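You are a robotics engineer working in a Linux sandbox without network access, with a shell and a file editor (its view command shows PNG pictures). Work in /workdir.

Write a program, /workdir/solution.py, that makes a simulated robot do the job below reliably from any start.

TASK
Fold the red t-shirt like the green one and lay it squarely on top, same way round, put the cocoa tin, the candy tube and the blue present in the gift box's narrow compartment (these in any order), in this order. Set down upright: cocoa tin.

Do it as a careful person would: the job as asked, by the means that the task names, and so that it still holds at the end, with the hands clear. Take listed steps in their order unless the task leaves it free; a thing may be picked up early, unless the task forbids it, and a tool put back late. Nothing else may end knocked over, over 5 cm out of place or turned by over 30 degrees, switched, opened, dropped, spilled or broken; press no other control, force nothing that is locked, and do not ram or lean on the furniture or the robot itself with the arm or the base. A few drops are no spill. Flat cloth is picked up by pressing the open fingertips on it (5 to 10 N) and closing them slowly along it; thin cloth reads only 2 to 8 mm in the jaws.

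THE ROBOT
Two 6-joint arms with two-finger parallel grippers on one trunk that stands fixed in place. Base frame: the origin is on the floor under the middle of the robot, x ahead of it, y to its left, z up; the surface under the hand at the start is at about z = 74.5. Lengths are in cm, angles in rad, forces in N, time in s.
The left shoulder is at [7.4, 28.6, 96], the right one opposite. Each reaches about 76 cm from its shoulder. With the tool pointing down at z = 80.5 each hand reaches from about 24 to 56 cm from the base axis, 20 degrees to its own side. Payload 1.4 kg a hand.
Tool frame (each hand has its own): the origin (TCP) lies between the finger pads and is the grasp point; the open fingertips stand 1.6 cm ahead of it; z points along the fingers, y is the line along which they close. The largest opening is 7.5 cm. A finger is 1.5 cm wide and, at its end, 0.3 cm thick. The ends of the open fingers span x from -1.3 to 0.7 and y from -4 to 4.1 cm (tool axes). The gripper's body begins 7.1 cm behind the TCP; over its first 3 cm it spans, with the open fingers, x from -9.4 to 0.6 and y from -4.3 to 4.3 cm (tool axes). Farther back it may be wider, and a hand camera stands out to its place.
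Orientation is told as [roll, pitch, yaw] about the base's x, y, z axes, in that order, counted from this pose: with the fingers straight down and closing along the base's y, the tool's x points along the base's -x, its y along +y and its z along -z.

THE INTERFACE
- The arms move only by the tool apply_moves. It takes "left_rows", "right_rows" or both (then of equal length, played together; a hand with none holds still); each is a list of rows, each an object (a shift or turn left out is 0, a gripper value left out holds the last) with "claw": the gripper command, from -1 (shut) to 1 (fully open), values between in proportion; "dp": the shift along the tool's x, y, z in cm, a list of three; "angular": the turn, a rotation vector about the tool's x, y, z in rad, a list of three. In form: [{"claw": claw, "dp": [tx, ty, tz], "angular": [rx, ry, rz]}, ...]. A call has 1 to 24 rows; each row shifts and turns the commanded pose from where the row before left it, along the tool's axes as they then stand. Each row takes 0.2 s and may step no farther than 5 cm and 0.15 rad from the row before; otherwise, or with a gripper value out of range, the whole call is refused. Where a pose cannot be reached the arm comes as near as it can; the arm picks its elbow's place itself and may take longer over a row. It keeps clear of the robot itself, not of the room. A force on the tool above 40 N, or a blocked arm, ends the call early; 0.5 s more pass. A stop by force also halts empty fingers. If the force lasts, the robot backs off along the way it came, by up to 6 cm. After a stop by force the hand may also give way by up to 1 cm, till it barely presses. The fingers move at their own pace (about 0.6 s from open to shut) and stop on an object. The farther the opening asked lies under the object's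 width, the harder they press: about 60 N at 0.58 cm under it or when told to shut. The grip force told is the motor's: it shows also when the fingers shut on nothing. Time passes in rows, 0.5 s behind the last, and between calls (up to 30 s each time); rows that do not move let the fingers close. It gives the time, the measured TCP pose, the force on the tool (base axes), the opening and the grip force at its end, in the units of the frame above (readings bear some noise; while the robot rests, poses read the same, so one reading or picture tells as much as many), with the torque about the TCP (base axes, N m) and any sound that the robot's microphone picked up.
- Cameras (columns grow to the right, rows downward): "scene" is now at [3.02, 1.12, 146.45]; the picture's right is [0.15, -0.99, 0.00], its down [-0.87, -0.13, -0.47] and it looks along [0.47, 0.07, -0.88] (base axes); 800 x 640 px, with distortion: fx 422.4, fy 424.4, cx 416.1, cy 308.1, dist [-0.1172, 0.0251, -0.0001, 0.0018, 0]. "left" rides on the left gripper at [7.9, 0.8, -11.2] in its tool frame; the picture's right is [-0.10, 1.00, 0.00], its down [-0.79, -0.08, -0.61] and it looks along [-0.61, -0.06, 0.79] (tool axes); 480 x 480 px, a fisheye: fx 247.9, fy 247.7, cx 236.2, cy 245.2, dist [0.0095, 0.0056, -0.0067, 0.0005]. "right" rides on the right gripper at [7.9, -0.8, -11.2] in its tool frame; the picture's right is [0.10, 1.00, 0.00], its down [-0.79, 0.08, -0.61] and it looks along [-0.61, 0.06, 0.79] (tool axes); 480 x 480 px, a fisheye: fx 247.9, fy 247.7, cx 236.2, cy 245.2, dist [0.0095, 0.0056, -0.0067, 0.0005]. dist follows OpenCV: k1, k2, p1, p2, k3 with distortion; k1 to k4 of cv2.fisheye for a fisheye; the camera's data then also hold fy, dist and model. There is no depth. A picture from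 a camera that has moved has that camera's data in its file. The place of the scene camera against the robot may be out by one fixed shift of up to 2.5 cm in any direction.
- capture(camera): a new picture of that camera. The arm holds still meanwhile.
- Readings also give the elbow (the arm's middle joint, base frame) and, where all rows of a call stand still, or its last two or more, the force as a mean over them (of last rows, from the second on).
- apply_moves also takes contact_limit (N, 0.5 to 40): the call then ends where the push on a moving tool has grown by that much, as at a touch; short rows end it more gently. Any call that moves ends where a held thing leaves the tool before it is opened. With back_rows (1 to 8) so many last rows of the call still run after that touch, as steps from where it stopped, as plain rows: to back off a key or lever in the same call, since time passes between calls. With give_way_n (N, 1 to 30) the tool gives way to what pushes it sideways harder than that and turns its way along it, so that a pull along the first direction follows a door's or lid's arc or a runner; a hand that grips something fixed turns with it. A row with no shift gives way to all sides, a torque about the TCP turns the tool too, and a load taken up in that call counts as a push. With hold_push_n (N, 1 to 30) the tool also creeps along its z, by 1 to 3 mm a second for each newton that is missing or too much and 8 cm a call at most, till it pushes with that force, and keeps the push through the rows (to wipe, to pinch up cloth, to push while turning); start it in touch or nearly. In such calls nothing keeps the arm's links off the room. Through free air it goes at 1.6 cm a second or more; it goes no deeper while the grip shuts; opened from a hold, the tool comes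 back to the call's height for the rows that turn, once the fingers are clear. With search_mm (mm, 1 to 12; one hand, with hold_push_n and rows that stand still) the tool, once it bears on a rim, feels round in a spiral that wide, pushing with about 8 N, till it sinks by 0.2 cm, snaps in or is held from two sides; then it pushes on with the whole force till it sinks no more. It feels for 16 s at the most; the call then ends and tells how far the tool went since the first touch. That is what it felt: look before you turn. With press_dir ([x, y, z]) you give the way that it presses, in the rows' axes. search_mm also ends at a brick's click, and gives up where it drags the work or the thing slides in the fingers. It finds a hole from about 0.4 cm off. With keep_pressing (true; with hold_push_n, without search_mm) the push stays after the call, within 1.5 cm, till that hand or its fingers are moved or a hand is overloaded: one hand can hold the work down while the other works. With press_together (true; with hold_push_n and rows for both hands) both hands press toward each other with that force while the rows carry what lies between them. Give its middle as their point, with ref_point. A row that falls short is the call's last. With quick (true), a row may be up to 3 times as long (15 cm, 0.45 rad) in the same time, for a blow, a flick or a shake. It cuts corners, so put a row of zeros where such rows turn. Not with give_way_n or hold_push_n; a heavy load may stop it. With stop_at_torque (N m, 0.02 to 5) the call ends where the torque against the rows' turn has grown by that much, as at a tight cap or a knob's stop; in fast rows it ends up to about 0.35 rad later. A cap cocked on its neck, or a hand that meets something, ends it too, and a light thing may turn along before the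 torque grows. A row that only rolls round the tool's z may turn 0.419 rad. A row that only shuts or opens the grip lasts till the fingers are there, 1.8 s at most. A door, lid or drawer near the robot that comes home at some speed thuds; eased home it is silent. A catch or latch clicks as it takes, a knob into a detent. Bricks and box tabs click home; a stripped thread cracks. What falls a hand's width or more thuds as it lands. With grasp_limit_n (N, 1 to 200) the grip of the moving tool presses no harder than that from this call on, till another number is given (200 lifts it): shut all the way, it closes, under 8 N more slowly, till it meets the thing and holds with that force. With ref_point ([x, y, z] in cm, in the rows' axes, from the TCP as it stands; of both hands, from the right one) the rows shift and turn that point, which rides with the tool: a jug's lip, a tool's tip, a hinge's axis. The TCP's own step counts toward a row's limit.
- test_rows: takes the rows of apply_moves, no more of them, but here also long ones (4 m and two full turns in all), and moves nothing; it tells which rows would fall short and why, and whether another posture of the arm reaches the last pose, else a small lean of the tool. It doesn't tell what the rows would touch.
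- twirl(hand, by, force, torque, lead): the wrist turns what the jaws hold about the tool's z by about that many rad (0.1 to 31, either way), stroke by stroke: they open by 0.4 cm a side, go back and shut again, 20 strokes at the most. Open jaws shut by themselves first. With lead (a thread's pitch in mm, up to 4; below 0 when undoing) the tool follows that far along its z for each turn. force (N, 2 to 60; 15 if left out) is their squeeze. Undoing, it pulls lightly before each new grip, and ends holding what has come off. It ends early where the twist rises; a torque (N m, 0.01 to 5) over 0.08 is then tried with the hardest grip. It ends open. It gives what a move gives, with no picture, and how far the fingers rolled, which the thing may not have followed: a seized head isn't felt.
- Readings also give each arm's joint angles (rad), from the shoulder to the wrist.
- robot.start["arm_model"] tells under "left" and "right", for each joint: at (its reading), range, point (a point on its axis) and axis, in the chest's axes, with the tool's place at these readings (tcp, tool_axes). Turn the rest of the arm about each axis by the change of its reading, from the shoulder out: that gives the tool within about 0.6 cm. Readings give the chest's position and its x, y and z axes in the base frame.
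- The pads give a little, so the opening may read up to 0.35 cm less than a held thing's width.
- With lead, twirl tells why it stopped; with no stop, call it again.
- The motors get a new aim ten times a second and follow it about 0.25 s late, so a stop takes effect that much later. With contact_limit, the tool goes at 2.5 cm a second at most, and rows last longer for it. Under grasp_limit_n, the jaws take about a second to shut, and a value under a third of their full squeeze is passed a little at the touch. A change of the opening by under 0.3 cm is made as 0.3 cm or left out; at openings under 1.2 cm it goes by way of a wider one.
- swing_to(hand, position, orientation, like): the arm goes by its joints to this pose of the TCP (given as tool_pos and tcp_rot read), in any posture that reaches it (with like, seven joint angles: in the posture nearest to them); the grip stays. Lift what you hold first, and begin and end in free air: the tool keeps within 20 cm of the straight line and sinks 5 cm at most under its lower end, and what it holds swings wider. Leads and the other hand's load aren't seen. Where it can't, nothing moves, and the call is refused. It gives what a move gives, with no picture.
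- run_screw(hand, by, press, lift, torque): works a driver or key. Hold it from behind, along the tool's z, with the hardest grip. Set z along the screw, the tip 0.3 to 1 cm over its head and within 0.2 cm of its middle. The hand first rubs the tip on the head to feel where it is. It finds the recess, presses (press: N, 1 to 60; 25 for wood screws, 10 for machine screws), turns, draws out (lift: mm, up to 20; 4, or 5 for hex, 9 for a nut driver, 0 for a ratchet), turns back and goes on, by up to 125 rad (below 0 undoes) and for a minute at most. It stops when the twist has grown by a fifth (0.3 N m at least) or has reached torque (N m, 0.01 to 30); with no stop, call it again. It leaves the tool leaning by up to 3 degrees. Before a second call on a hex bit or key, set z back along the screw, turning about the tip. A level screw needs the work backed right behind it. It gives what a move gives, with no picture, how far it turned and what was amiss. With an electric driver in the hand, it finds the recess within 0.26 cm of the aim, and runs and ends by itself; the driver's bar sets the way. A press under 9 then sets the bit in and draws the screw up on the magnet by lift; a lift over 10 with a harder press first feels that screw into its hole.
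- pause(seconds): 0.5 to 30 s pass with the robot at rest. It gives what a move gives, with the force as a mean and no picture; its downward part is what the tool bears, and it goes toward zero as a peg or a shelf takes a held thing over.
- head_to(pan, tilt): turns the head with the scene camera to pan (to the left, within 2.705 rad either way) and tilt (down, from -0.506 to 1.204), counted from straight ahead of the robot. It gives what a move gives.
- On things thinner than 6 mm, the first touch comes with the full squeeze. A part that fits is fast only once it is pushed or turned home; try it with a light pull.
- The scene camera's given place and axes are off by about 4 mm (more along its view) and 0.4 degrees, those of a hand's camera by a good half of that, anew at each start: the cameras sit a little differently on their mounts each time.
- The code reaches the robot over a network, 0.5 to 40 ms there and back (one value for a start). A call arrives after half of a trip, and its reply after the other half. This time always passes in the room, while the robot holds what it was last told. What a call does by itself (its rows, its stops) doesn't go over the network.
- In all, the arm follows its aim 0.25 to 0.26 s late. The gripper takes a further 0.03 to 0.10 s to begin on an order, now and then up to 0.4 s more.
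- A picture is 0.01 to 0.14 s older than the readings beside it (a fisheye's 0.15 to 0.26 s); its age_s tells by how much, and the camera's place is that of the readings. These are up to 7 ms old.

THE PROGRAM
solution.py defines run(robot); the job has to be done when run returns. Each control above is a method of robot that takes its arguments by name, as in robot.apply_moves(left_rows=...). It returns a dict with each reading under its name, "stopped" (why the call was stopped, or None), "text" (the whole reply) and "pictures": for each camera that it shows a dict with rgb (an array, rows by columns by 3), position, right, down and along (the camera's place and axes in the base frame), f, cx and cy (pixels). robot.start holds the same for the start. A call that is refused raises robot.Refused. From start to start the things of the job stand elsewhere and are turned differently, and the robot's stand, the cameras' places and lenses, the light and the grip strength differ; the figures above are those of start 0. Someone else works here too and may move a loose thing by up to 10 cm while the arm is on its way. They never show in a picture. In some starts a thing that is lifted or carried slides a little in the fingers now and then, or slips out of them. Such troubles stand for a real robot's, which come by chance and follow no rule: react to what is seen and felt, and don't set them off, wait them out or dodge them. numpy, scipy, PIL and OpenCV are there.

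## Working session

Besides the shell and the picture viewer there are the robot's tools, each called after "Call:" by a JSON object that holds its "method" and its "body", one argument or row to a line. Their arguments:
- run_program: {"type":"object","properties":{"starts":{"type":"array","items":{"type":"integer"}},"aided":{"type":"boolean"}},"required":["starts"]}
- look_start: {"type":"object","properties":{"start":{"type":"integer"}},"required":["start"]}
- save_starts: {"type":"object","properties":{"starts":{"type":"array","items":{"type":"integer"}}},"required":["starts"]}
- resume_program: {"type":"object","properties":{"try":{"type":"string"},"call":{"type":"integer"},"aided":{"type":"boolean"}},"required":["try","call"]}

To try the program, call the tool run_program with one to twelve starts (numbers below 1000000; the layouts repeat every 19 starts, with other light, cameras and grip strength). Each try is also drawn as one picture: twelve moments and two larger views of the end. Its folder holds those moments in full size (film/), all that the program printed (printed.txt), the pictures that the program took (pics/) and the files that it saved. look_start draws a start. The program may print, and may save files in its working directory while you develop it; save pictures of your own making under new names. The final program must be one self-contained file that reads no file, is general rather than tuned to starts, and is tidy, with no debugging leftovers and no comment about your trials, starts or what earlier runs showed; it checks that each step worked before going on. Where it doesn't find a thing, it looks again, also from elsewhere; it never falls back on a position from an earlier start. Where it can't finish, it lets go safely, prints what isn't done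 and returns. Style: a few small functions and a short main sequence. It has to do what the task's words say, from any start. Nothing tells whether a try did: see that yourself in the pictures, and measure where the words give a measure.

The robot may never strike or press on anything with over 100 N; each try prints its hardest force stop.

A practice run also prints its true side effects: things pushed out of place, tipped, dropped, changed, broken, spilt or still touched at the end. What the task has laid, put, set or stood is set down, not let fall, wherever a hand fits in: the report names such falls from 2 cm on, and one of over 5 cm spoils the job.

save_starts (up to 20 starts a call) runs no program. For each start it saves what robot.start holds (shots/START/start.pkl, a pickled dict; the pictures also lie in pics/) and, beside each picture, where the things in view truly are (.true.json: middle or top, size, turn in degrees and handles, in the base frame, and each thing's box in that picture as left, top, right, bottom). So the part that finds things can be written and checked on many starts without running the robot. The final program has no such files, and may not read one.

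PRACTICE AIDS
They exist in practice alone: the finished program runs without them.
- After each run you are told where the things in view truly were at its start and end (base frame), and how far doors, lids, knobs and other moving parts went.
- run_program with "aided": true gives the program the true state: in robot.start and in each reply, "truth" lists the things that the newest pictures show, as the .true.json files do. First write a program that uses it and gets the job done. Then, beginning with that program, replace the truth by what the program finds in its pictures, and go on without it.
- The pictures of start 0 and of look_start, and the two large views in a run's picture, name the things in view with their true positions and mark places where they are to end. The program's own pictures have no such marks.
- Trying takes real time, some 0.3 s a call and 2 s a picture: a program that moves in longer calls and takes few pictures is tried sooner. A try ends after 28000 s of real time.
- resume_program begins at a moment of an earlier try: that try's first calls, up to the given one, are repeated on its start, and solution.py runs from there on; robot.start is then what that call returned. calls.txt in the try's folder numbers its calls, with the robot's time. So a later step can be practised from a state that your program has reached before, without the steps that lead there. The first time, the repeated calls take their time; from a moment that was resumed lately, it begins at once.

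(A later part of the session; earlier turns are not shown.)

View /workdir/v/m.png

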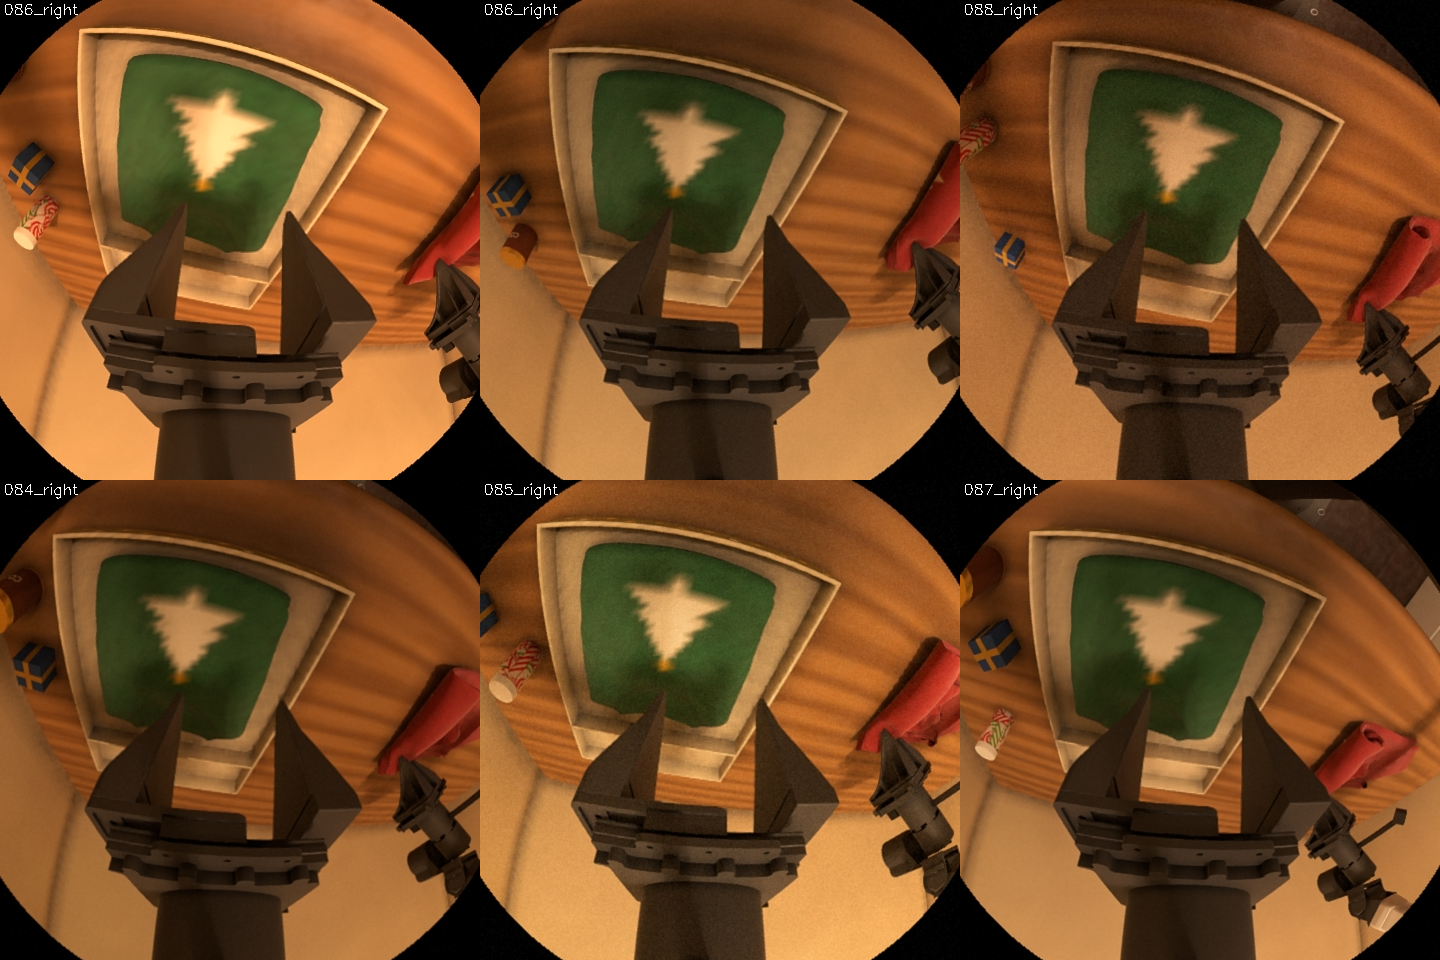

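```bash
cd /workdir; wc -l p0_head.py p1_arm.py p2_see.py p3_cloth.py p4_items.py dev.py main1.py; cat p0_head.py p1_arm.py
```

```text
   62 p0_head.py
  264 p1_arm.py
  293 p2_see.py
  249 p3_cloth.py
  362 p4_items.py
   57 dev.py
   35 main1.py
 1322 total
"""Folds the red t-shirt onto the green one and packs three gifts into the box's narrow compartment.

Lengths are in cm and angles in rad. A hand's pose is the point between its fingertips and its
angles (yaw, tilt, roll). A thing's frame has u along it, away from the robot, and v to its left.
"""
import re
from contextlib import suppress

import cv2
import numpy as np
from scipy.optimize import least_squares
from scipy.spatial.transform import Rotation

rad = np.radians
UP = np.array([0., 0., 1.])
TABLE, CLOTH, BOX_FLOOR, PILE_EDGE, PILE_TOP, RIM = 74.5, 74.8, 74.9, 76.1, 77., 77.5


class Trouble(Exception):
    """A step did not work."""


def unit(angle):
    return np.array([np.cos(angle), np.sin(angle)])


def heading(v):
    return np.arctan2(v[1], v[0])


def xyz(xy, z):
    return np.array([xy[0], xy[1], z], float)


def turned(vector):
    return Rotation.from_rotvec(vector).as_matrix()


def between(R, S):
    return Rotation.from_matrix(R.T @ S).as_rotvec()


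class Frame:
    """A place and heading on the table."""

    def __init__(self, origin, yaw):
        self.o, self.yaw = np.array(origin[:2], float), yaw
        self.u, self.v = unit(yaw), unit(yaw + np.pi / 2)

    def __call__(self, u, v, z=None):
        p = self.o + u * self.u + v * self.v
        return p if z is None else xyz(p, z)

    def local(self, points):
        return (np.asarray(points)[..., :2] - self.o) @ np.c_[self.u, self.v]

    def world(self, points):
        return self.o + points @ np.array([self.u, self.v])

    def shifted(self, by):
        return Frame(self.o + by, self.yaw)


# ---------------------------------------------------------------- the arms

BASE = {'left': np.array([6., 30.]), 'right': np.array([6., -30.])}
DOWN = np.diag([-1., 1., -1.])
TIP, HAND_GAP = 1.6, 3.
STIFFNESS = 100 * np.array([80., 80, 80, 10, 10, 10])
PARK = {'left': ((22, 50, 98), rad([50, 0, 0])), 'right': ((29, -31, 111), rad([0, 32, 0]))}
# An arm as balls: link (0 hand, 1 wrist, 2 forearm, 3 upper arm), place in that link, radius.
BALLS = np.array([
    [0, 0, 0, 0, .6], [0, 0, 0, -2.5, .8], [0, 0, 0, -5, .8], [0, -3.6, 0, -3.8, 1.2],
    [0, -1.5, 5.6, -9, .4], [0, -1.5, -5.6, -9, .4], [0, -9, 4.8, -9, .5], [0, -9, -4.8, -9, .5], [0, -9.6, 0, -9.6, .8], [0, -4.6, 0, -12.5, 2.6],
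    [0, 9.7, 0, -12.5, 1.4], [0, 7, 0, -12, 1], [0, 4.5, 0, -12, 1], [0, 1.5, 0, -12, 1], [0, -4.6, 0, -16.2, 3.6],
    [1, -7.1, 0, 0, 3.5], [1, -3.5, 0, 0, 3.5], [1, 2.8, 0, 3, 1.5], [1, -.8, 0, -3.5, 4.3], [1, 0, 0, -6.6, 4.7],
    [2, -.5, 0, -4, 4.3], [2, -1.5, 0, -10, 3.4], [2, -1.2, 0, -13.5, 3.3], [2, -1, 0, -17, 3.2], [2, -1.5, 0, -22.5, 6],
    [3, 1, 0, -7, 4.5], [3, .5, 0, -16, 4.5]])
PLATE_MIDDLE, PLATE_HALF = np.array([-5.1, 0, -9 - TIP]), np.array([4.6, 5.4, 1])
RADII, BODY = BALLS[:, 4], slice(4, None)


def tool(angles):
    """The tool's axes: turned by yaw, the fingers tilted that way and rolled to its left."""
    return Rotation.from_euler('ZXY', [angles[0], angles[2], -angles[1]]).as_matrix() @ DOWN


def angles_of(R):
    yaw, roll, pitch = Rotation.from_matrix(R @ DOWN).as_euler('ZXY')
    return np.array([yaw, -pitch, roll])


def posture(side, p, R):
    """The joints' places and axes in this pose, and how far (rad) the elbow and the others stay from their ends."""
    wrist = p - 4.4 * R[:, 0] - (16.6 + TIP) * R[:, 2]
    out = xyz(unit(heading(wrist[:2] - BASE[side])), 0)
    across = np.array([-out[1], out[0], 0])
    lean = np.arctan2(R[:, 2] @ out, R[2, 2]) % (2 * np.pi)
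    shoulder = xyz(BASE[side], 96) + 2 * out
    fourth = wrist - 7.4 * (np.sin(lean) * out + np.cos(lean) * UP)
    r, z = (fourth - shoulder) @ out, fourth[2] - 96
    c = (r * r + z * z - 26.4 ** 2 - 25.2 ** 2) / (2 * 26.4 * 25.2)
    bend = np.arccos(np.clip(c, -1, 1))
    upper = np.arctan2(r, z) - np.arctan2(25.2 * np.sin(bend), 26.4 + 25.2 * np.cos(bend))
    elbow = shoulder + 26.4 * (np.sin(upper) * out + np.cos(upper) * UP)
    fifth = np.cos(lean) * out - np.sin(lean) * UP
    twist = np.arctan2(fifth @ R[:, 1], fifth @ R[:, 0])
    room = np.array([bend - .25 - 5 * max(c - 1, 0), min(2.81 - bend, 1.536 - abs(lean - upper - bend - .24), 2.059 - abs(twist))])
    return (np.array([shoulder - 2 * out, shoulder, elbow, fourth, wrist, wrist]),
            np.array([UP, across, across, across, fifth, R[:, 2]]), room)


def shape(side, p, R):
    """The middles of the arm's balls in this pose, and the joints' room."""
    places, axes, room = posture(side, p, R)
    origins, frames = [p - TIP * R[:, 2]], [R]
    for k in (4, 3, 2):
        z = places[k] - places[k - 1]
        z /= np.linalg.norm(z)
        origins.append(places[k])
        frames.append(np.c_[np.cross(axes[1], z), axes[1], z])
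    link = BALLS[:, 0].astype(int)
    return np.array(origins)[link] + np.einsum('kij,kj->ki', np.array(frames)[link], BALLS[:, 1:4]), room


def beyond(offsets):
    """The signed distance from the corner in which all of a row's offsets are below zero."""
    return np.linalg.norm(np.maximum(offsets, 0), axis=1) + np.minimum(offsets.max(1), 0)


def pushing(side, p, R, force):
    """The pose to command so that the soft arm, held at p and R, pushes with that force."""
    places, axes, _ = posture(side, p, R)
    levers = np.cross(axes, p - places)
    give = levers @ force / STIFFNESS
    return p + give @ levers, turned(give @ axes) @ R


class Arm:
    """One arm: p, R, angles and gap are what it was told; at, axes, width and force are what it reads."""

    def __init__(self, side, reply):
        self.side = side
        self.read(reply)
        self.stay()
        self.gap, self.unsure = self.width, False

    def stay(self):
        self.p, self.R, self.angles = self.at, self.axes, angles_of(self.axes)

    def read(self, reply):
        self.axes = Rotation.from_euler('xyz', reply[self.side + '_tcp_rot']).as_matrix() @ DOWN
        self.at = np.array(reply[self.side + '_tool_pos']) + TIP * self.axes[:, 2]
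        self.width, self.force = reply[self.side + '_width'], np.array(reply[self.side + '_force'])
        self.joints = list(reply[self.side + '_joint angles'])

    def row(self, p, R, gap):
        shift = self.R.T @ (p - TIP * R[:, 2] - self.p + TIP * self.R[:, 2])
        turn = between(self.R, R)
        self.p, self.R, self.gap = p, R, gap
        return {'dp': shift.tolist(), 'angular': turn.tolist(), 'claw': float(np.clip(gap / 3.75 - 1, -1, 1))}

    def drop(self, gap):
        """How far the lowest corner of the fingertips lies below the point between them."""
        return max(1.3 * self.R[2, 0], -.7 * self.R[2, 0]) + (gap / 2 + .3) * abs(self.R[2, 1])


class Rig:
    """Both arms, moved within their reach and clear of each other, the table and the wall."""

    def __init__(self, robot):
        self.robot = robot
        self.L, self.R = self.arms = Arm('left', robot.start), Arm('right', robot.start)
        self.wall, self.spare, self.jolts = -42., np.array([.3, .12]), 1

    def read(self, reply):
        for arm in self.arms:
            arm.read(reply)
        return reply

    def lacks(self, poses, floor):
        """What (cm) the poses {arm: (point, axes)} lack of a safe distance from every limit."""
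        every = [poses.get(arm, (arm.p, arm.R)) for arm in self.arms]
        shapes = [shape(arm.side, *pose) for arm, pose in zip(self.arms, every)]
        lack = []
        for arm, (balls, room), (other, _), (p, R) in zip(self.arms, shapes, shapes[::-1], every):
            x, y, z = balls.T
            platform = beyond(np.c_[x - 16, z - 86]) - RADII
            foot = beyond(np.c_[np.linalg.norm(balls[:, :2] - BASE[arm.side], axis=1), z - 99]) - RADII
            plate = beyond(np.abs((other - p) @ R - PLATE_MIDDLE) - PLATE_HALF) - RADII
            lack.append(HAND_GAP - plate.min())
            if arm in poses:
                lack += [20 * (self.spare - room).max(), 1.4 - platform.min(), max(8 - foot[:20].min(), 8.5 - (np.hypot(x, y) - RADII).min()),
                         floor + 2 - (z - RADII)[BODY].min(), self.wall - (y - RADII - np.clip(4 - x / 3, 0, 3))[BODY].min()]
        gaps = np.linalg.norm(shapes[0][0][:, None] - shapes[1][0], axis=-1) - RADII - RADII[:, None]
        return np.maximum(np.r_[lack, HAND_GAP - gaps.min(1)], 0)

    def orient(self, wishes, floor=TABLE, weights=(1, 1, 1), lean=0., inertia=0.):
        """The poses nearest to the wishes {arm: (point, angles)} that the arms can take together."""
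        wish = np.concatenate([angles for _, angles in wishes.values()])
        weights = np.tile(weights, len(wishes))

        def poses(change):
            angles = (wish + lean + change).reshape(-1, 3)
            return {arm: (np.array(p, float), a) for (arm, (p, _)), a in zip(wishes.items(), angles)}

        def cost(change):
            lack = self.lacks({arm: (p, tool(angles)) for arm, (p, angles) in poses(change).items()}, floor)
            return np.r_[weights * (lean + change), 2 * lack, inertia * change]

        return poses(least_squares(cost, np.zeros(len(wish)), x_scale=.15, ftol=1e-3, xtol=1e-3).x)

    def rows(self, ways, step, least):
        """The poses of the rows that lead straight through {arm: [(point, axes, gap), ...]}; what is None stays."""
        plan = {arm: [(arm.p, arm.R, arm.gap)] for arm in ways}
        for goals in zip(*ways.values()):
            legs = {}
            for arm, goal in zip(ways, goals):
                p, R, gap = plan[arm][-1]
                q, S, wide = (old if new is None else new for old, new in zip((p, R, gap), goal))
                legs[arm] = p, q - p, R, between(R, S), gap, wide - gap
            sizes = np.array([[np.linalg.norm(leg[1]), np.linalg.norm(leg[3])] for leg in legs.values()])
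            n = int(np.ceil(max(least, (sizes / [step, .13]).max(), (sizes @ [1, TIP]).max() / 4.9)))
            for arm, (p, shift, R, turn, gap, widen) in legs.items():
                plan[arm] += [(p + shift * t, R @ turned(turn * t), gap + widen * t) for t in np.arange(1, n + 1) / n]
        return {arm: poses[1:] for arm, poses in plan.items()}

    def play(self, plan, **options):
        """Plays rows {arm: poses} in one call. Gives how many were played and whether the last fell short."""
        before = {arm: (arm.p, arm.R, arm.gap) for arm in plan}
        call = {arm.side + '_rows': [arm.row(*pose) for pose in poses] for arm, poses in plan.items()}
        try:
            reply = self.read(self.robot.apply_moves(**call, **options))
        except self.robot.Refused as refusal:
            for arm in plan:
                arm.p, arm.R, arm.gap = before[arm]
            raise Trouble(str(refusal))
        if reply['stopped']:
            say('LAPSE', reply['stopped'])
            for arm in plan:
                arm.stay()
            row = re.search(r'row (\d+).*the force', reply['stopped'])
            if not row or not self.jolts:
                raise Trouble(reply['stopped'])
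            self.jolts -= 1
            return max(int(row[1]) - 2, 0), True
        short = {key.split()[0]: [float(n) for n in re.findall(r'\d+\.?\d*', text)] for key, text in reply.items() if 'out of reach' in key}
        if not short:
            return 24, False
        say('LAPSE', [(key[:5], text) for key, text in reply.items() if 'out of reach' in key])
        played = int(min(numbers[0] for numbers in short.values()))
        for arm, poses in plan.items():
            (p, R, _), (q, S, arm.gap) = ([before[arm]] + poses)[played - 1:played + 1]
            cm, turn = short.get(arm.side, (0, 0))[-2:]
            arm.p = q + (p - q) * min(1, cm / (np.linalg.norm(p - q) + 1e-6))
            arm.R = S @ turned(between(S, R) * min(1, turn / (np.linalg.norm(between(S, R)) + 1e-6)))
            arm.angles, arm.unsure = angles_of(arm.R), arm.unsure or arm.side in short
        return played, True

    def move(self, ways, step=3., rows=1, **options):
        """Plays such rows, and goes on past a few that the arm cannot quite reach."""
        plan, lapses = self.rows(ways, step, rows), 0
        while any(plan.values()):
            played, short = self.play({arm: poses[:24] for arm, poses in plan.items()}, **options)
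            plan = self.rows({arm: poses[played:] for arm, poses in plan.items()}, step, 1)
            lapses += short
            if lapses > 6:
                raise Trouble('a pose is out of reach')

    def travel(self, *stops, step=4.4, floor=TABLE, weights=(1, 1, 1), gap=None):
        """Moves through stops {arm: (point, angles)}, leaning the hands on the way as they need."""
        poses = {arm: (arm.p, arm.angles) for arm in stops[0]}
        ways = {arm: [] for arm in poses}
        for stop in stops:
            start, goal, lean = poses, self.orient(stop, floor, weights), 0.
            n = int(np.ceil(max(max(np.linalg.norm(goal[arm][0] - start[arm][0]) / step,
                                    np.linalg.norm(goal[arm][1] - start[arm][1]) / .125, 1) for arm in ways)))
            for t in np.arange(1, n + 1) / n:
                wishes = {arm: tuple(a + (b - a) * t for a, b in zip(start[arm], goal[arm])) for arm in ways}
                poses = self.orient(wishes, floor, weights, lean, 1.5 * (t < 1))
                lean = np.concatenate([poses[arm][1] - wishes[arm][1] for arm in ways])
                for arm, (p, angles) in poses.items():
                    ways[arm].append((p, tool(angles), gap))
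        self.move(ways, step=step * 1.01)
        for arm, (_, angles) in poses.items():
            arm.angles = angles

    def shift(self, shifts, step=1.5, floor=TABLE - 5, gap=None):
        """Shifts the commands by {arm: vector}, leaning the hands no more than they must."""
        self.travel({arm: (arm.p + by, arm.angles) for arm, by in shifts.items()}, step=step, floor=floor, weights=(3, 3, 3), gap=gap)

    def settle(self, goals, tries=2):
        """Shifts the commands until the readings are at the goals {arm: point}."""
        for _ in range(tries):
            off = {arm: .8 * np.clip(goal - arm.at, -2, 2) for arm, goal in goals.items()}
            if max(np.linalg.norm(o) for o in off.values()) < .25:
                break
            self.shift(off, step=.8)

    def jaws(self, arms, gap, **options):
        self.move({arm: [(None, None, gap)] for arm in arms}, rows=2, **options)

    def park(self, *arms):
        """Lifts the hands and takes them out of the scene camera's view."""
        arms = [arm for arm in arms or self.arms if np.linalg.norm(arm.p - PARK[arm.side][0]) > 3]
        if arms:
            self.travel({arm: (xyz(arm.p, max(arm.p[2], 88)), arm.angles) for arm in arms}, {arm: PARK[arm.side] for arm in arms})
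        for arm in arms:
            if arm.unsure:
                self.reset(arm)

    def reset(self, arm):
        """Gives the arm its pose outright, since rows that fall short leave the commanded pose in doubt."""
        with suppress(self.robot.Refused):
            self.read(self.robot.swing_to(hand=arm.side, position=(arm.p - TIP * arm.R[:, 2]).tolist(), like=arm.joints,
                                          orientation=Rotation.from_matrix(arm.R @ DOWN).as_euler('xyz').tolist()))
            log(self, 'reset')
            arm.unsure = False

    def let_go(self):
        """Lowers whatever the hands hold, opens them and parks them."""
        holding = [arm for arm in self.arms if arm.gap < 1]
        if holding:
            self.travel({arm: (xyz(arm.p, min(arm.p[2], 83)), arm.angles) for arm in holding}, step=2, floor=RIM)
            self.jaws(holding, 4.)
        self.park()
```

```bash
cd /workdir; cat p2_see.py
```

```text
# ---------------------------------------------------------------- seeing

def mirrored(half):
    half = np.array(half, float)
    return np.vstack([half, half[::-1] * [1, -1]])


SHIRT = mirrored([(0, 16.65), (26.2, 16.65), (25, 20.5), (34, 26), (41.1, 14.3), (44.1, 6.8), (45.1, 5.4), (43.6, 2.4)])
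PILE = mirrored([(-11.3, 3), (-10.5, 8.15), (1.2, 8.75), (8.8, 8.95), (9.9, 6), (10.8, 4.9), (9.6, 2.2)])
BOX = mirrored([(-18, 12.5), (18, 12.5)])
HEAD_POSES = (.15, 1.05), (-.2, 1.), (.45, 1.1)


def disc(size):
    return cv2.getStructuringElement(cv2.MORPH_ELLIPSE, (size, size))


def closed(mask, size):
    return cv2.morphologyEx(mask.astype(np.uint8), cv2.MORPH_CLOSE, disc(size)) > 0


def opened(mask, size=3):
    return cv2.morphologyEx(mask.astype(np.uint8), cv2.MORPH_OPEN, np.ones((size, size))) > 0


def grown(mask, size):
    return cv2.dilate(mask.astype(np.uint8), np.ones((size, size))) > 0


def largest(mask):
    n, labels, stats, _ = cv2.connectedComponentsWithStats(opened(mask).astype(np.uint8))
    return labels == 1 + stats[1:, 4].argmax() if n > 1 else labels > 0


def core(mask):
    """The inner part of a mask's convex hull."""
    hull = np.zeros(mask.shape, np.uint8)
    if mask.any():
        cv2.fillConvexPoly(hull, cv2.convexHull(cv2.findNonZero(mask.astype(np.uint8))), 1)
    return cv2.erode(hull, disc(41)) > 0


def hit(eye, rays, z):
    """Where the rays meet the level z."""
    return eye[:2] + rays[:, :2] * ((z - eye[2]) / np.minimum(rays[:, 2], -1e-3))[:, None]


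def outside(points, polygon):
    """The signed distance of points from a polygon."""
    edges = np.roll(polygon, -1, 0) - polygon
    d = points[:, None] - polygon
    off = d - np.clip((d * edges).sum(-1) / ((edges * edges).sum(-1) + 1e-9), 0, 1)[..., None] * edges
    crossing = ((d[..., 1] < 0) != (d[..., 1] < edges[:, 1])) & (d[..., 0] < d[..., 1] * edges[:, 0] / (edges[:, 1] + 1e-9))
    return np.linalg.norm(off, axis=-1).min(1) * np.where(crossing.sum(1) % 2, -1, 1)


def thinned(rows, count=150):
    return rows[::max(1, len(rows) // count)]


def robust_fit(misses, first, spreads, scales=(2, .8, .3)):
    """The values near 'first' (by their spreads) that make most misses small, and the share that is."""
    x = first = np.array(first, float)
    for scale in scales:
        def cost(x):
            m = misses(x)
            return np.r_[np.sign(m) * np.sqrt(np.log1p((m / scale) ** 2) * 60 / len(m)), (x - first) / spreads]
        x = least_squares(cost, x, x_scale=spreads, ftol=1e-4).x
    return x, np.mean(np.abs(misses(x)) < .6)


class View:
    """A picture, its camera, and where it shows which colours."""

    def __init__(self, picture, shift=0.):
        self.eye = np.array(picture['position'], float) + shift
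        self.axes = np.array([picture['right'], picture['down'], picture['along']], float).T
        self.K = np.array([[picture['f'], 0, picture['cx']], [0, picture['fy'], picture['cy']], [0, 0, 1.]])
        self.dist = np.array(picture['dist'], float)
        self.lens = cv2.fisheye if picture['model'] == 'fisheye' else cv2
        self.colour = np.log(cv2.GaussianBlur(np.array(picture['rgb'], np.float32), (0, 0), .7) + 6)
        r, g, b = self.colour.transpose(2, 0, 1)
        rg, gb, light = r - g, g - b, np.exp(r)
        table = (np.hypot(rg - .62, gb - .87) < .17) & (light > 70)
        if table.sum() > 3000:
            rg, gb = rg + .62 - np.median(rg[table]), gb + .87 - np.median(gb[table])
        self.warmth = rg + gb
        self.red = (rg - gb > .28) & (rg > .75)
        self.green = (rg < .2) & (gb - rg > .5)
        self.wood = (self.warmth > 1.02) & (rg > .35) & (light > 50) & ~self.red
        self.pale = (self.warmth < 1.02) & (light > 75) & ~self.green
        self.bare = np.hypot(rg - .65, gb - .9) < .2
        self.gold = (gb > 1.22) & (rg > .45)
        self.brown = ((rg > .86) & (gb > .7) | (rg > .6) & (rg > gb) & (light < 85)) & ~self.gold
        self.blue = (self.warmth < .8) & grown(opened((self.warmth < .4) & (rg < .17), 2), 5)
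        self.white = (self.warmth < 1.25) & (light > 80) & ~self.green
        ridges = cv2.morphologyEx(g, cv2.MORPH_TOPHAT, disc(11))
        self.stripes = (rg - gb > .03) & (rg > .5) & ((gb < .75) & (light > 65) | grown((ridges > .3) & (self.warmth < 1.5), 7))
        self.lines = (ridges > .09) & (self.warmth < 1.15) & (light > 80) & ~grown(self.stripes | self.blue, 11)
        rows, cols = np.indices(r.shape)
        self.free = np.pad(np.ones(np.subtract(r.shape, 6), bool), 3)
        self.free &= (np.hypot(cols - self.K[0, 2], rows - self.K[1, 2]) < 255) | (self.lens is cv2)

    def hide_hand(self, arm):
        """Leaves out the hand that carries this camera."""
        tips = self.pixels([arm.at + arm.axes @ [0, s * (arm.width / 2 + .8), .6] for s in (-1, 1)])
        rows, cols = np.indices(self.free.shape)
        below = rows - tips[:, 1].min() + 4
        flare = np.minimum(below, 110)
        self.free &= (below < 0) | (cols < tips[0, 0] - flare) | (cols > tips[1, 0] + flare)
        return self

    def rays(self, pixels):
        if not len(pixels):
            return np.zeros((0, 3))
        xy = self.lens.undistortPoints(np.array(pixels, float).reshape(-1, 1, 2), self.K, self.dist)[:, 0]
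        return np.c_[xy, np.ones(len(xy))] @ self.axes.T

    def pixels(self, points):
        local = (np.reshape(points, (-1, 1, 3)) - self.eye) @ self.axes
        return self.lens.projectPoints(local, np.zeros(3), np.zeros(3), self.K, self.dist)[0][:, 0]

    def border(self, mask, beside=None):
        """The rays to the outer border of a mask; with 'beside', only where that colour adjoins."""
        contours = cv2.findContours(mask.astype(np.uint8), cv2.RETR_EXTERNAL, cv2.CHAIN_APPROX_NONE)[0]
        px = np.vstack([np.zeros((0, 2), int)] + [c[:, 0] for c in contours if len(c) > 40])
        valid = self.free if beside is None else self.free & grown(opened(beside), 5)
        px = px[valid[px[:, 1], px[:, 0]]]
        inward = np.dstack(np.gradient(cv2.GaussianBlur(mask.astype(np.float32), (0, 0), 1.5))[::-1])[px[:, 1], px[:, 0]]
        return self.rays(px - .5 * inward / (np.linalg.norm(inward, axis=1, keepdims=True) + 1e-6))

    def rims(self):
        """The rays to thin, pale lines such as the tops of the box's walls."""
        return self.rays(np.argwhere(self.lines & self.free)[:, ::-1])

    def outline(self, mask, z, beside=None):
        return hit(self.eye, self.border(mask, beside), z)


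def place(points, polygon, guess=None, least=.6):
    """The frame in which the polygon fits these points best; it has to fit the least share of them."""
    if len(points) < 40:
        raise Trouble('a shirt is not to be seen')
    points = thinned(points)
    middle = polygon.mean(0)
    guesses = [guess] if guess else [Frame(points.mean(0) - Frame((0, 0), a)(*middle), a) for a in rad([-25, 0, 25])]

    def frame(x):
        return Frame(x[:2] - Frame((0, 0), x[2])(*middle), x[2])

    fits = [robust_fit(lambda x: outside(frame(x).local(points), polygon), [*g(*middle), g.yaw], [8, 8, .4]) for g in guesses]
    x, share = max(fits, key=lambda fit: fit[1])
    say('place', fr(frame(x)), round(share, 2))
    if share < least:
        raise Trouble('a shirt does not lie as it should')
    return frame(x)


class Eyes:
    """The cameras. The scene camera's place is corrected by what the pictures show."""

    def __init__(self, rig):
        self.rig, self.shift, self.head = rig, np.zeros(3), None

    def picture(self, camera):
        self.rig.read(self.rig.robot.pause(seconds=.5))
        return self.rig.robot.capture(camera=camera)['pictures'][camera]

    def scenes(self):
        """Views of the table with the arms out of the way, each with the head turned differently."""
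        self.rig.park()
        for head in HEAD_POSES:
            if head != self.head:
                self.rig.robot.head_to(pan=head[0], tilt=head[1])
                self.head = head
            yield View(self.picture('scene'), self.shift)

    def look(self, find):
        """What find(view) gives for the first view in which it has no trouble."""
        for view in self.scenes():
            try:
                return find(view)
            except Trouble as trouble:
                last = trouble
        raise last

    def hand(self, arm):
        return View(self.picture(arm.side))

    def level(self, view, outlines):
        """Corrects the scene camera's height so that outlines (rays, frame, polygon, z) have their true size."""
        def misses(x):
            return np.concatenate([
                outside(Frame(frame.o + x[3 * i + 1:3 * i + 3], frame.yaw + x[3 * i + 3]).local(
                    hit(view.eye + x[0] * UP, thinned(rays), z)), polygon)
                for i, (rays, frame, polygon, z) in enumerate(outlines)])
        x, _ = robust_fit(misses, np.zeros(1 + 3 * len(outlines)), [3] + [5, 5, .2] * len(outlines), (.8, .3))
        self.shift[2] += x[0]
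        view.eye[2] += x[0]

    def offset(self, arm, polygon, z, doubt=1.5):
        """How far the red outline lies from this polygon, seen from the hand and at its fingertips."""
        view = self.hand(arm).hide_hand(arm)
        fix = fix_hand(arm, view, view.border(opened(view.red), view.wood), lambda points: outside(points, polygon), z, doubt)
        if not fix:
            raise Trouble('the red shirt is no longer where it was')
        return -fix[0][:2]

    def error(self, arm, pile):
        """How far the hand is from where it reads, seen against the green shirt."""
        view = self.hand(arm).hide_hand(arm)
        green = largest(view.green)
        rays = view.border(green, (view.pale | view.wood) & ~core(green))
        fix = fix_hand(arm, view, rays, lambda points: outside(pile.local(points), PILE), PILE_TOP - .3, 1.5)
        if not fix:
            raise Trouble('the green shirt is no longer where it was')
        return fix[0]

    def near_end(self, arm, error, box, pile):
        """The least u at which the red shirt touches the pile, seen from a hand with that error."""
        view = self.hand(arm).hide_hand(arm)
        fix = fix_hand(arm, view, view.rims(), lambda points: off_rims(box.local(points + error[:2])), RIM, .7, .35)
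        shift, turn = fix or (np.zeros(3), np.eye(3))
        eye = arm.at + xyz(error, 0) + shift + turn @ (view.eye - arm.at)
        u, v = pile.local(hit(eye, view.border(largest(view.red)) @ turn.T, PILE_TOP + 1)).T
        u = np.sort(u[(np.abs(u) < 16) & (np.abs(v) < 14)])
        if len(u) < 40:
            raise Trouble('the red shirt does not hang over the green one')
        return u[5]


def fix_hand(arm, view, rays, distances, z, doubt, least=.5):
    """The shift and turn of the hand from its reading by which its rays meet the level z at distance zero."""
    points = hit(view.eye, rays, z)
    rays = thinned(rays[(np.linalg.norm(points - arm.at[:2], axis=1) < 22) & (np.abs(distances(points)) < 2 + 2 * doubt)], 200)
    if len(rays) < 30:
        return None
    weights = np.minimum(1, 2 * (rays[:, 2] / np.linalg.norm(rays, axis=1)) ** 2) ** .7

    def misses(x):
        turn = turned(x[3:])
        return weights * distances(hit(arm.at + x[:3] + turn @ (view.eye - arm.at), rays @ turn.T, z))

    x, share = robust_fit(misses, np.zeros(6), [doubt, doubt, .5, .06, .06, .04 * doubt])
    say('fix', arm.side, x[:3].round(1), np.degrees(x[3:]).round(), round(share, 2), len(rays))
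    return (x[:3], turned(x[3:])) if share > least else None


def off_rims(points):
    """The signed distance of points in the box's frame from the nearest of its walls' tops."""
    u, v = points.T
    off = np.array([np.abs(u) - 17.6, u - 8.8, np.abs(v) - 12.2])
    return np.where((off[0] > 1) | (off[2] > 1), np.maximum(off[0], off[2]), off[np.abs(off).argmin(0), np.arange(len(u))])


def table_edge(view):
    """The y at which the table ends on the right, just before the wall."""
    ys = np.arange(-60, -36, .25)
    px = view.pixels([(x, y, TABLE) for y in ys for x in range(40, 76, 2)]).astype(int)
    px = np.clip(px, 0, np.array(view.free.shape[::-1]) - 1)
    warmth = np.median(view.warmth[px[:, 1], px[:, 0]].reshape(len(ys), -1), 1)
    return ys[np.argmax(warmth > warmth.max() - .27)]


def find_box(view, guess):
    """The box's frame, by the tops of its walls."""
    points = hit(view.eye, view.rims(), RIM)
    points = thinned(points[outside(guess.local(points), BOX) < 11], 300)
    fits = [robust_fit(lambda x: off_rims(Frame(x[:2], x[2]).local(points)), [*guess(u, v), guess.yaw], [8, 8, .4], (1.5, .4))
            for u, v in ((0, 0), (6, 0), (-6, 0), (0, 6), (0, -6)) if len(points) > 50]
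    x, share = max(fits, key=lambda fit: fit[1], default=(None, 0))
    if share < .35:
        raise Trouble('the box is not to be seen')
    say('box', x.round(2), round(share, 2))
    return Frame(x[:2], x[2])


def find_pile(view):
    """The frames of the box and of the green shirt in it."""
    pile = place(view.outline(largest(view.green), PILE_EDGE), PILE)
    return find_box(view, pile.shifted(4.9 * pile.u)), pile


def survey(eyes, view):
    """Finds the scene camera's height and the wall. Gives the box."""
    red, rim = view.border(largest(view.red), view.wood), view.border(opened(view.pale), view.wood)
    box = find_pile(view)[0]
    rim = rim[np.abs(outside(box.local(hit(view.eye, rim, RIM)), BOX)) < 1.2]
    eyes.level(view, [(red, place(hit(view.eye, red, CLOTH), SHIRT, least=.3), SHIRT, CLOTH), (rim, box, BOX, RIM)])
    eyes.rig.wall = table_edge(view) - 1
    say('survey', eyes.rig.wall, eyes.shift.round(1))
    return box
```

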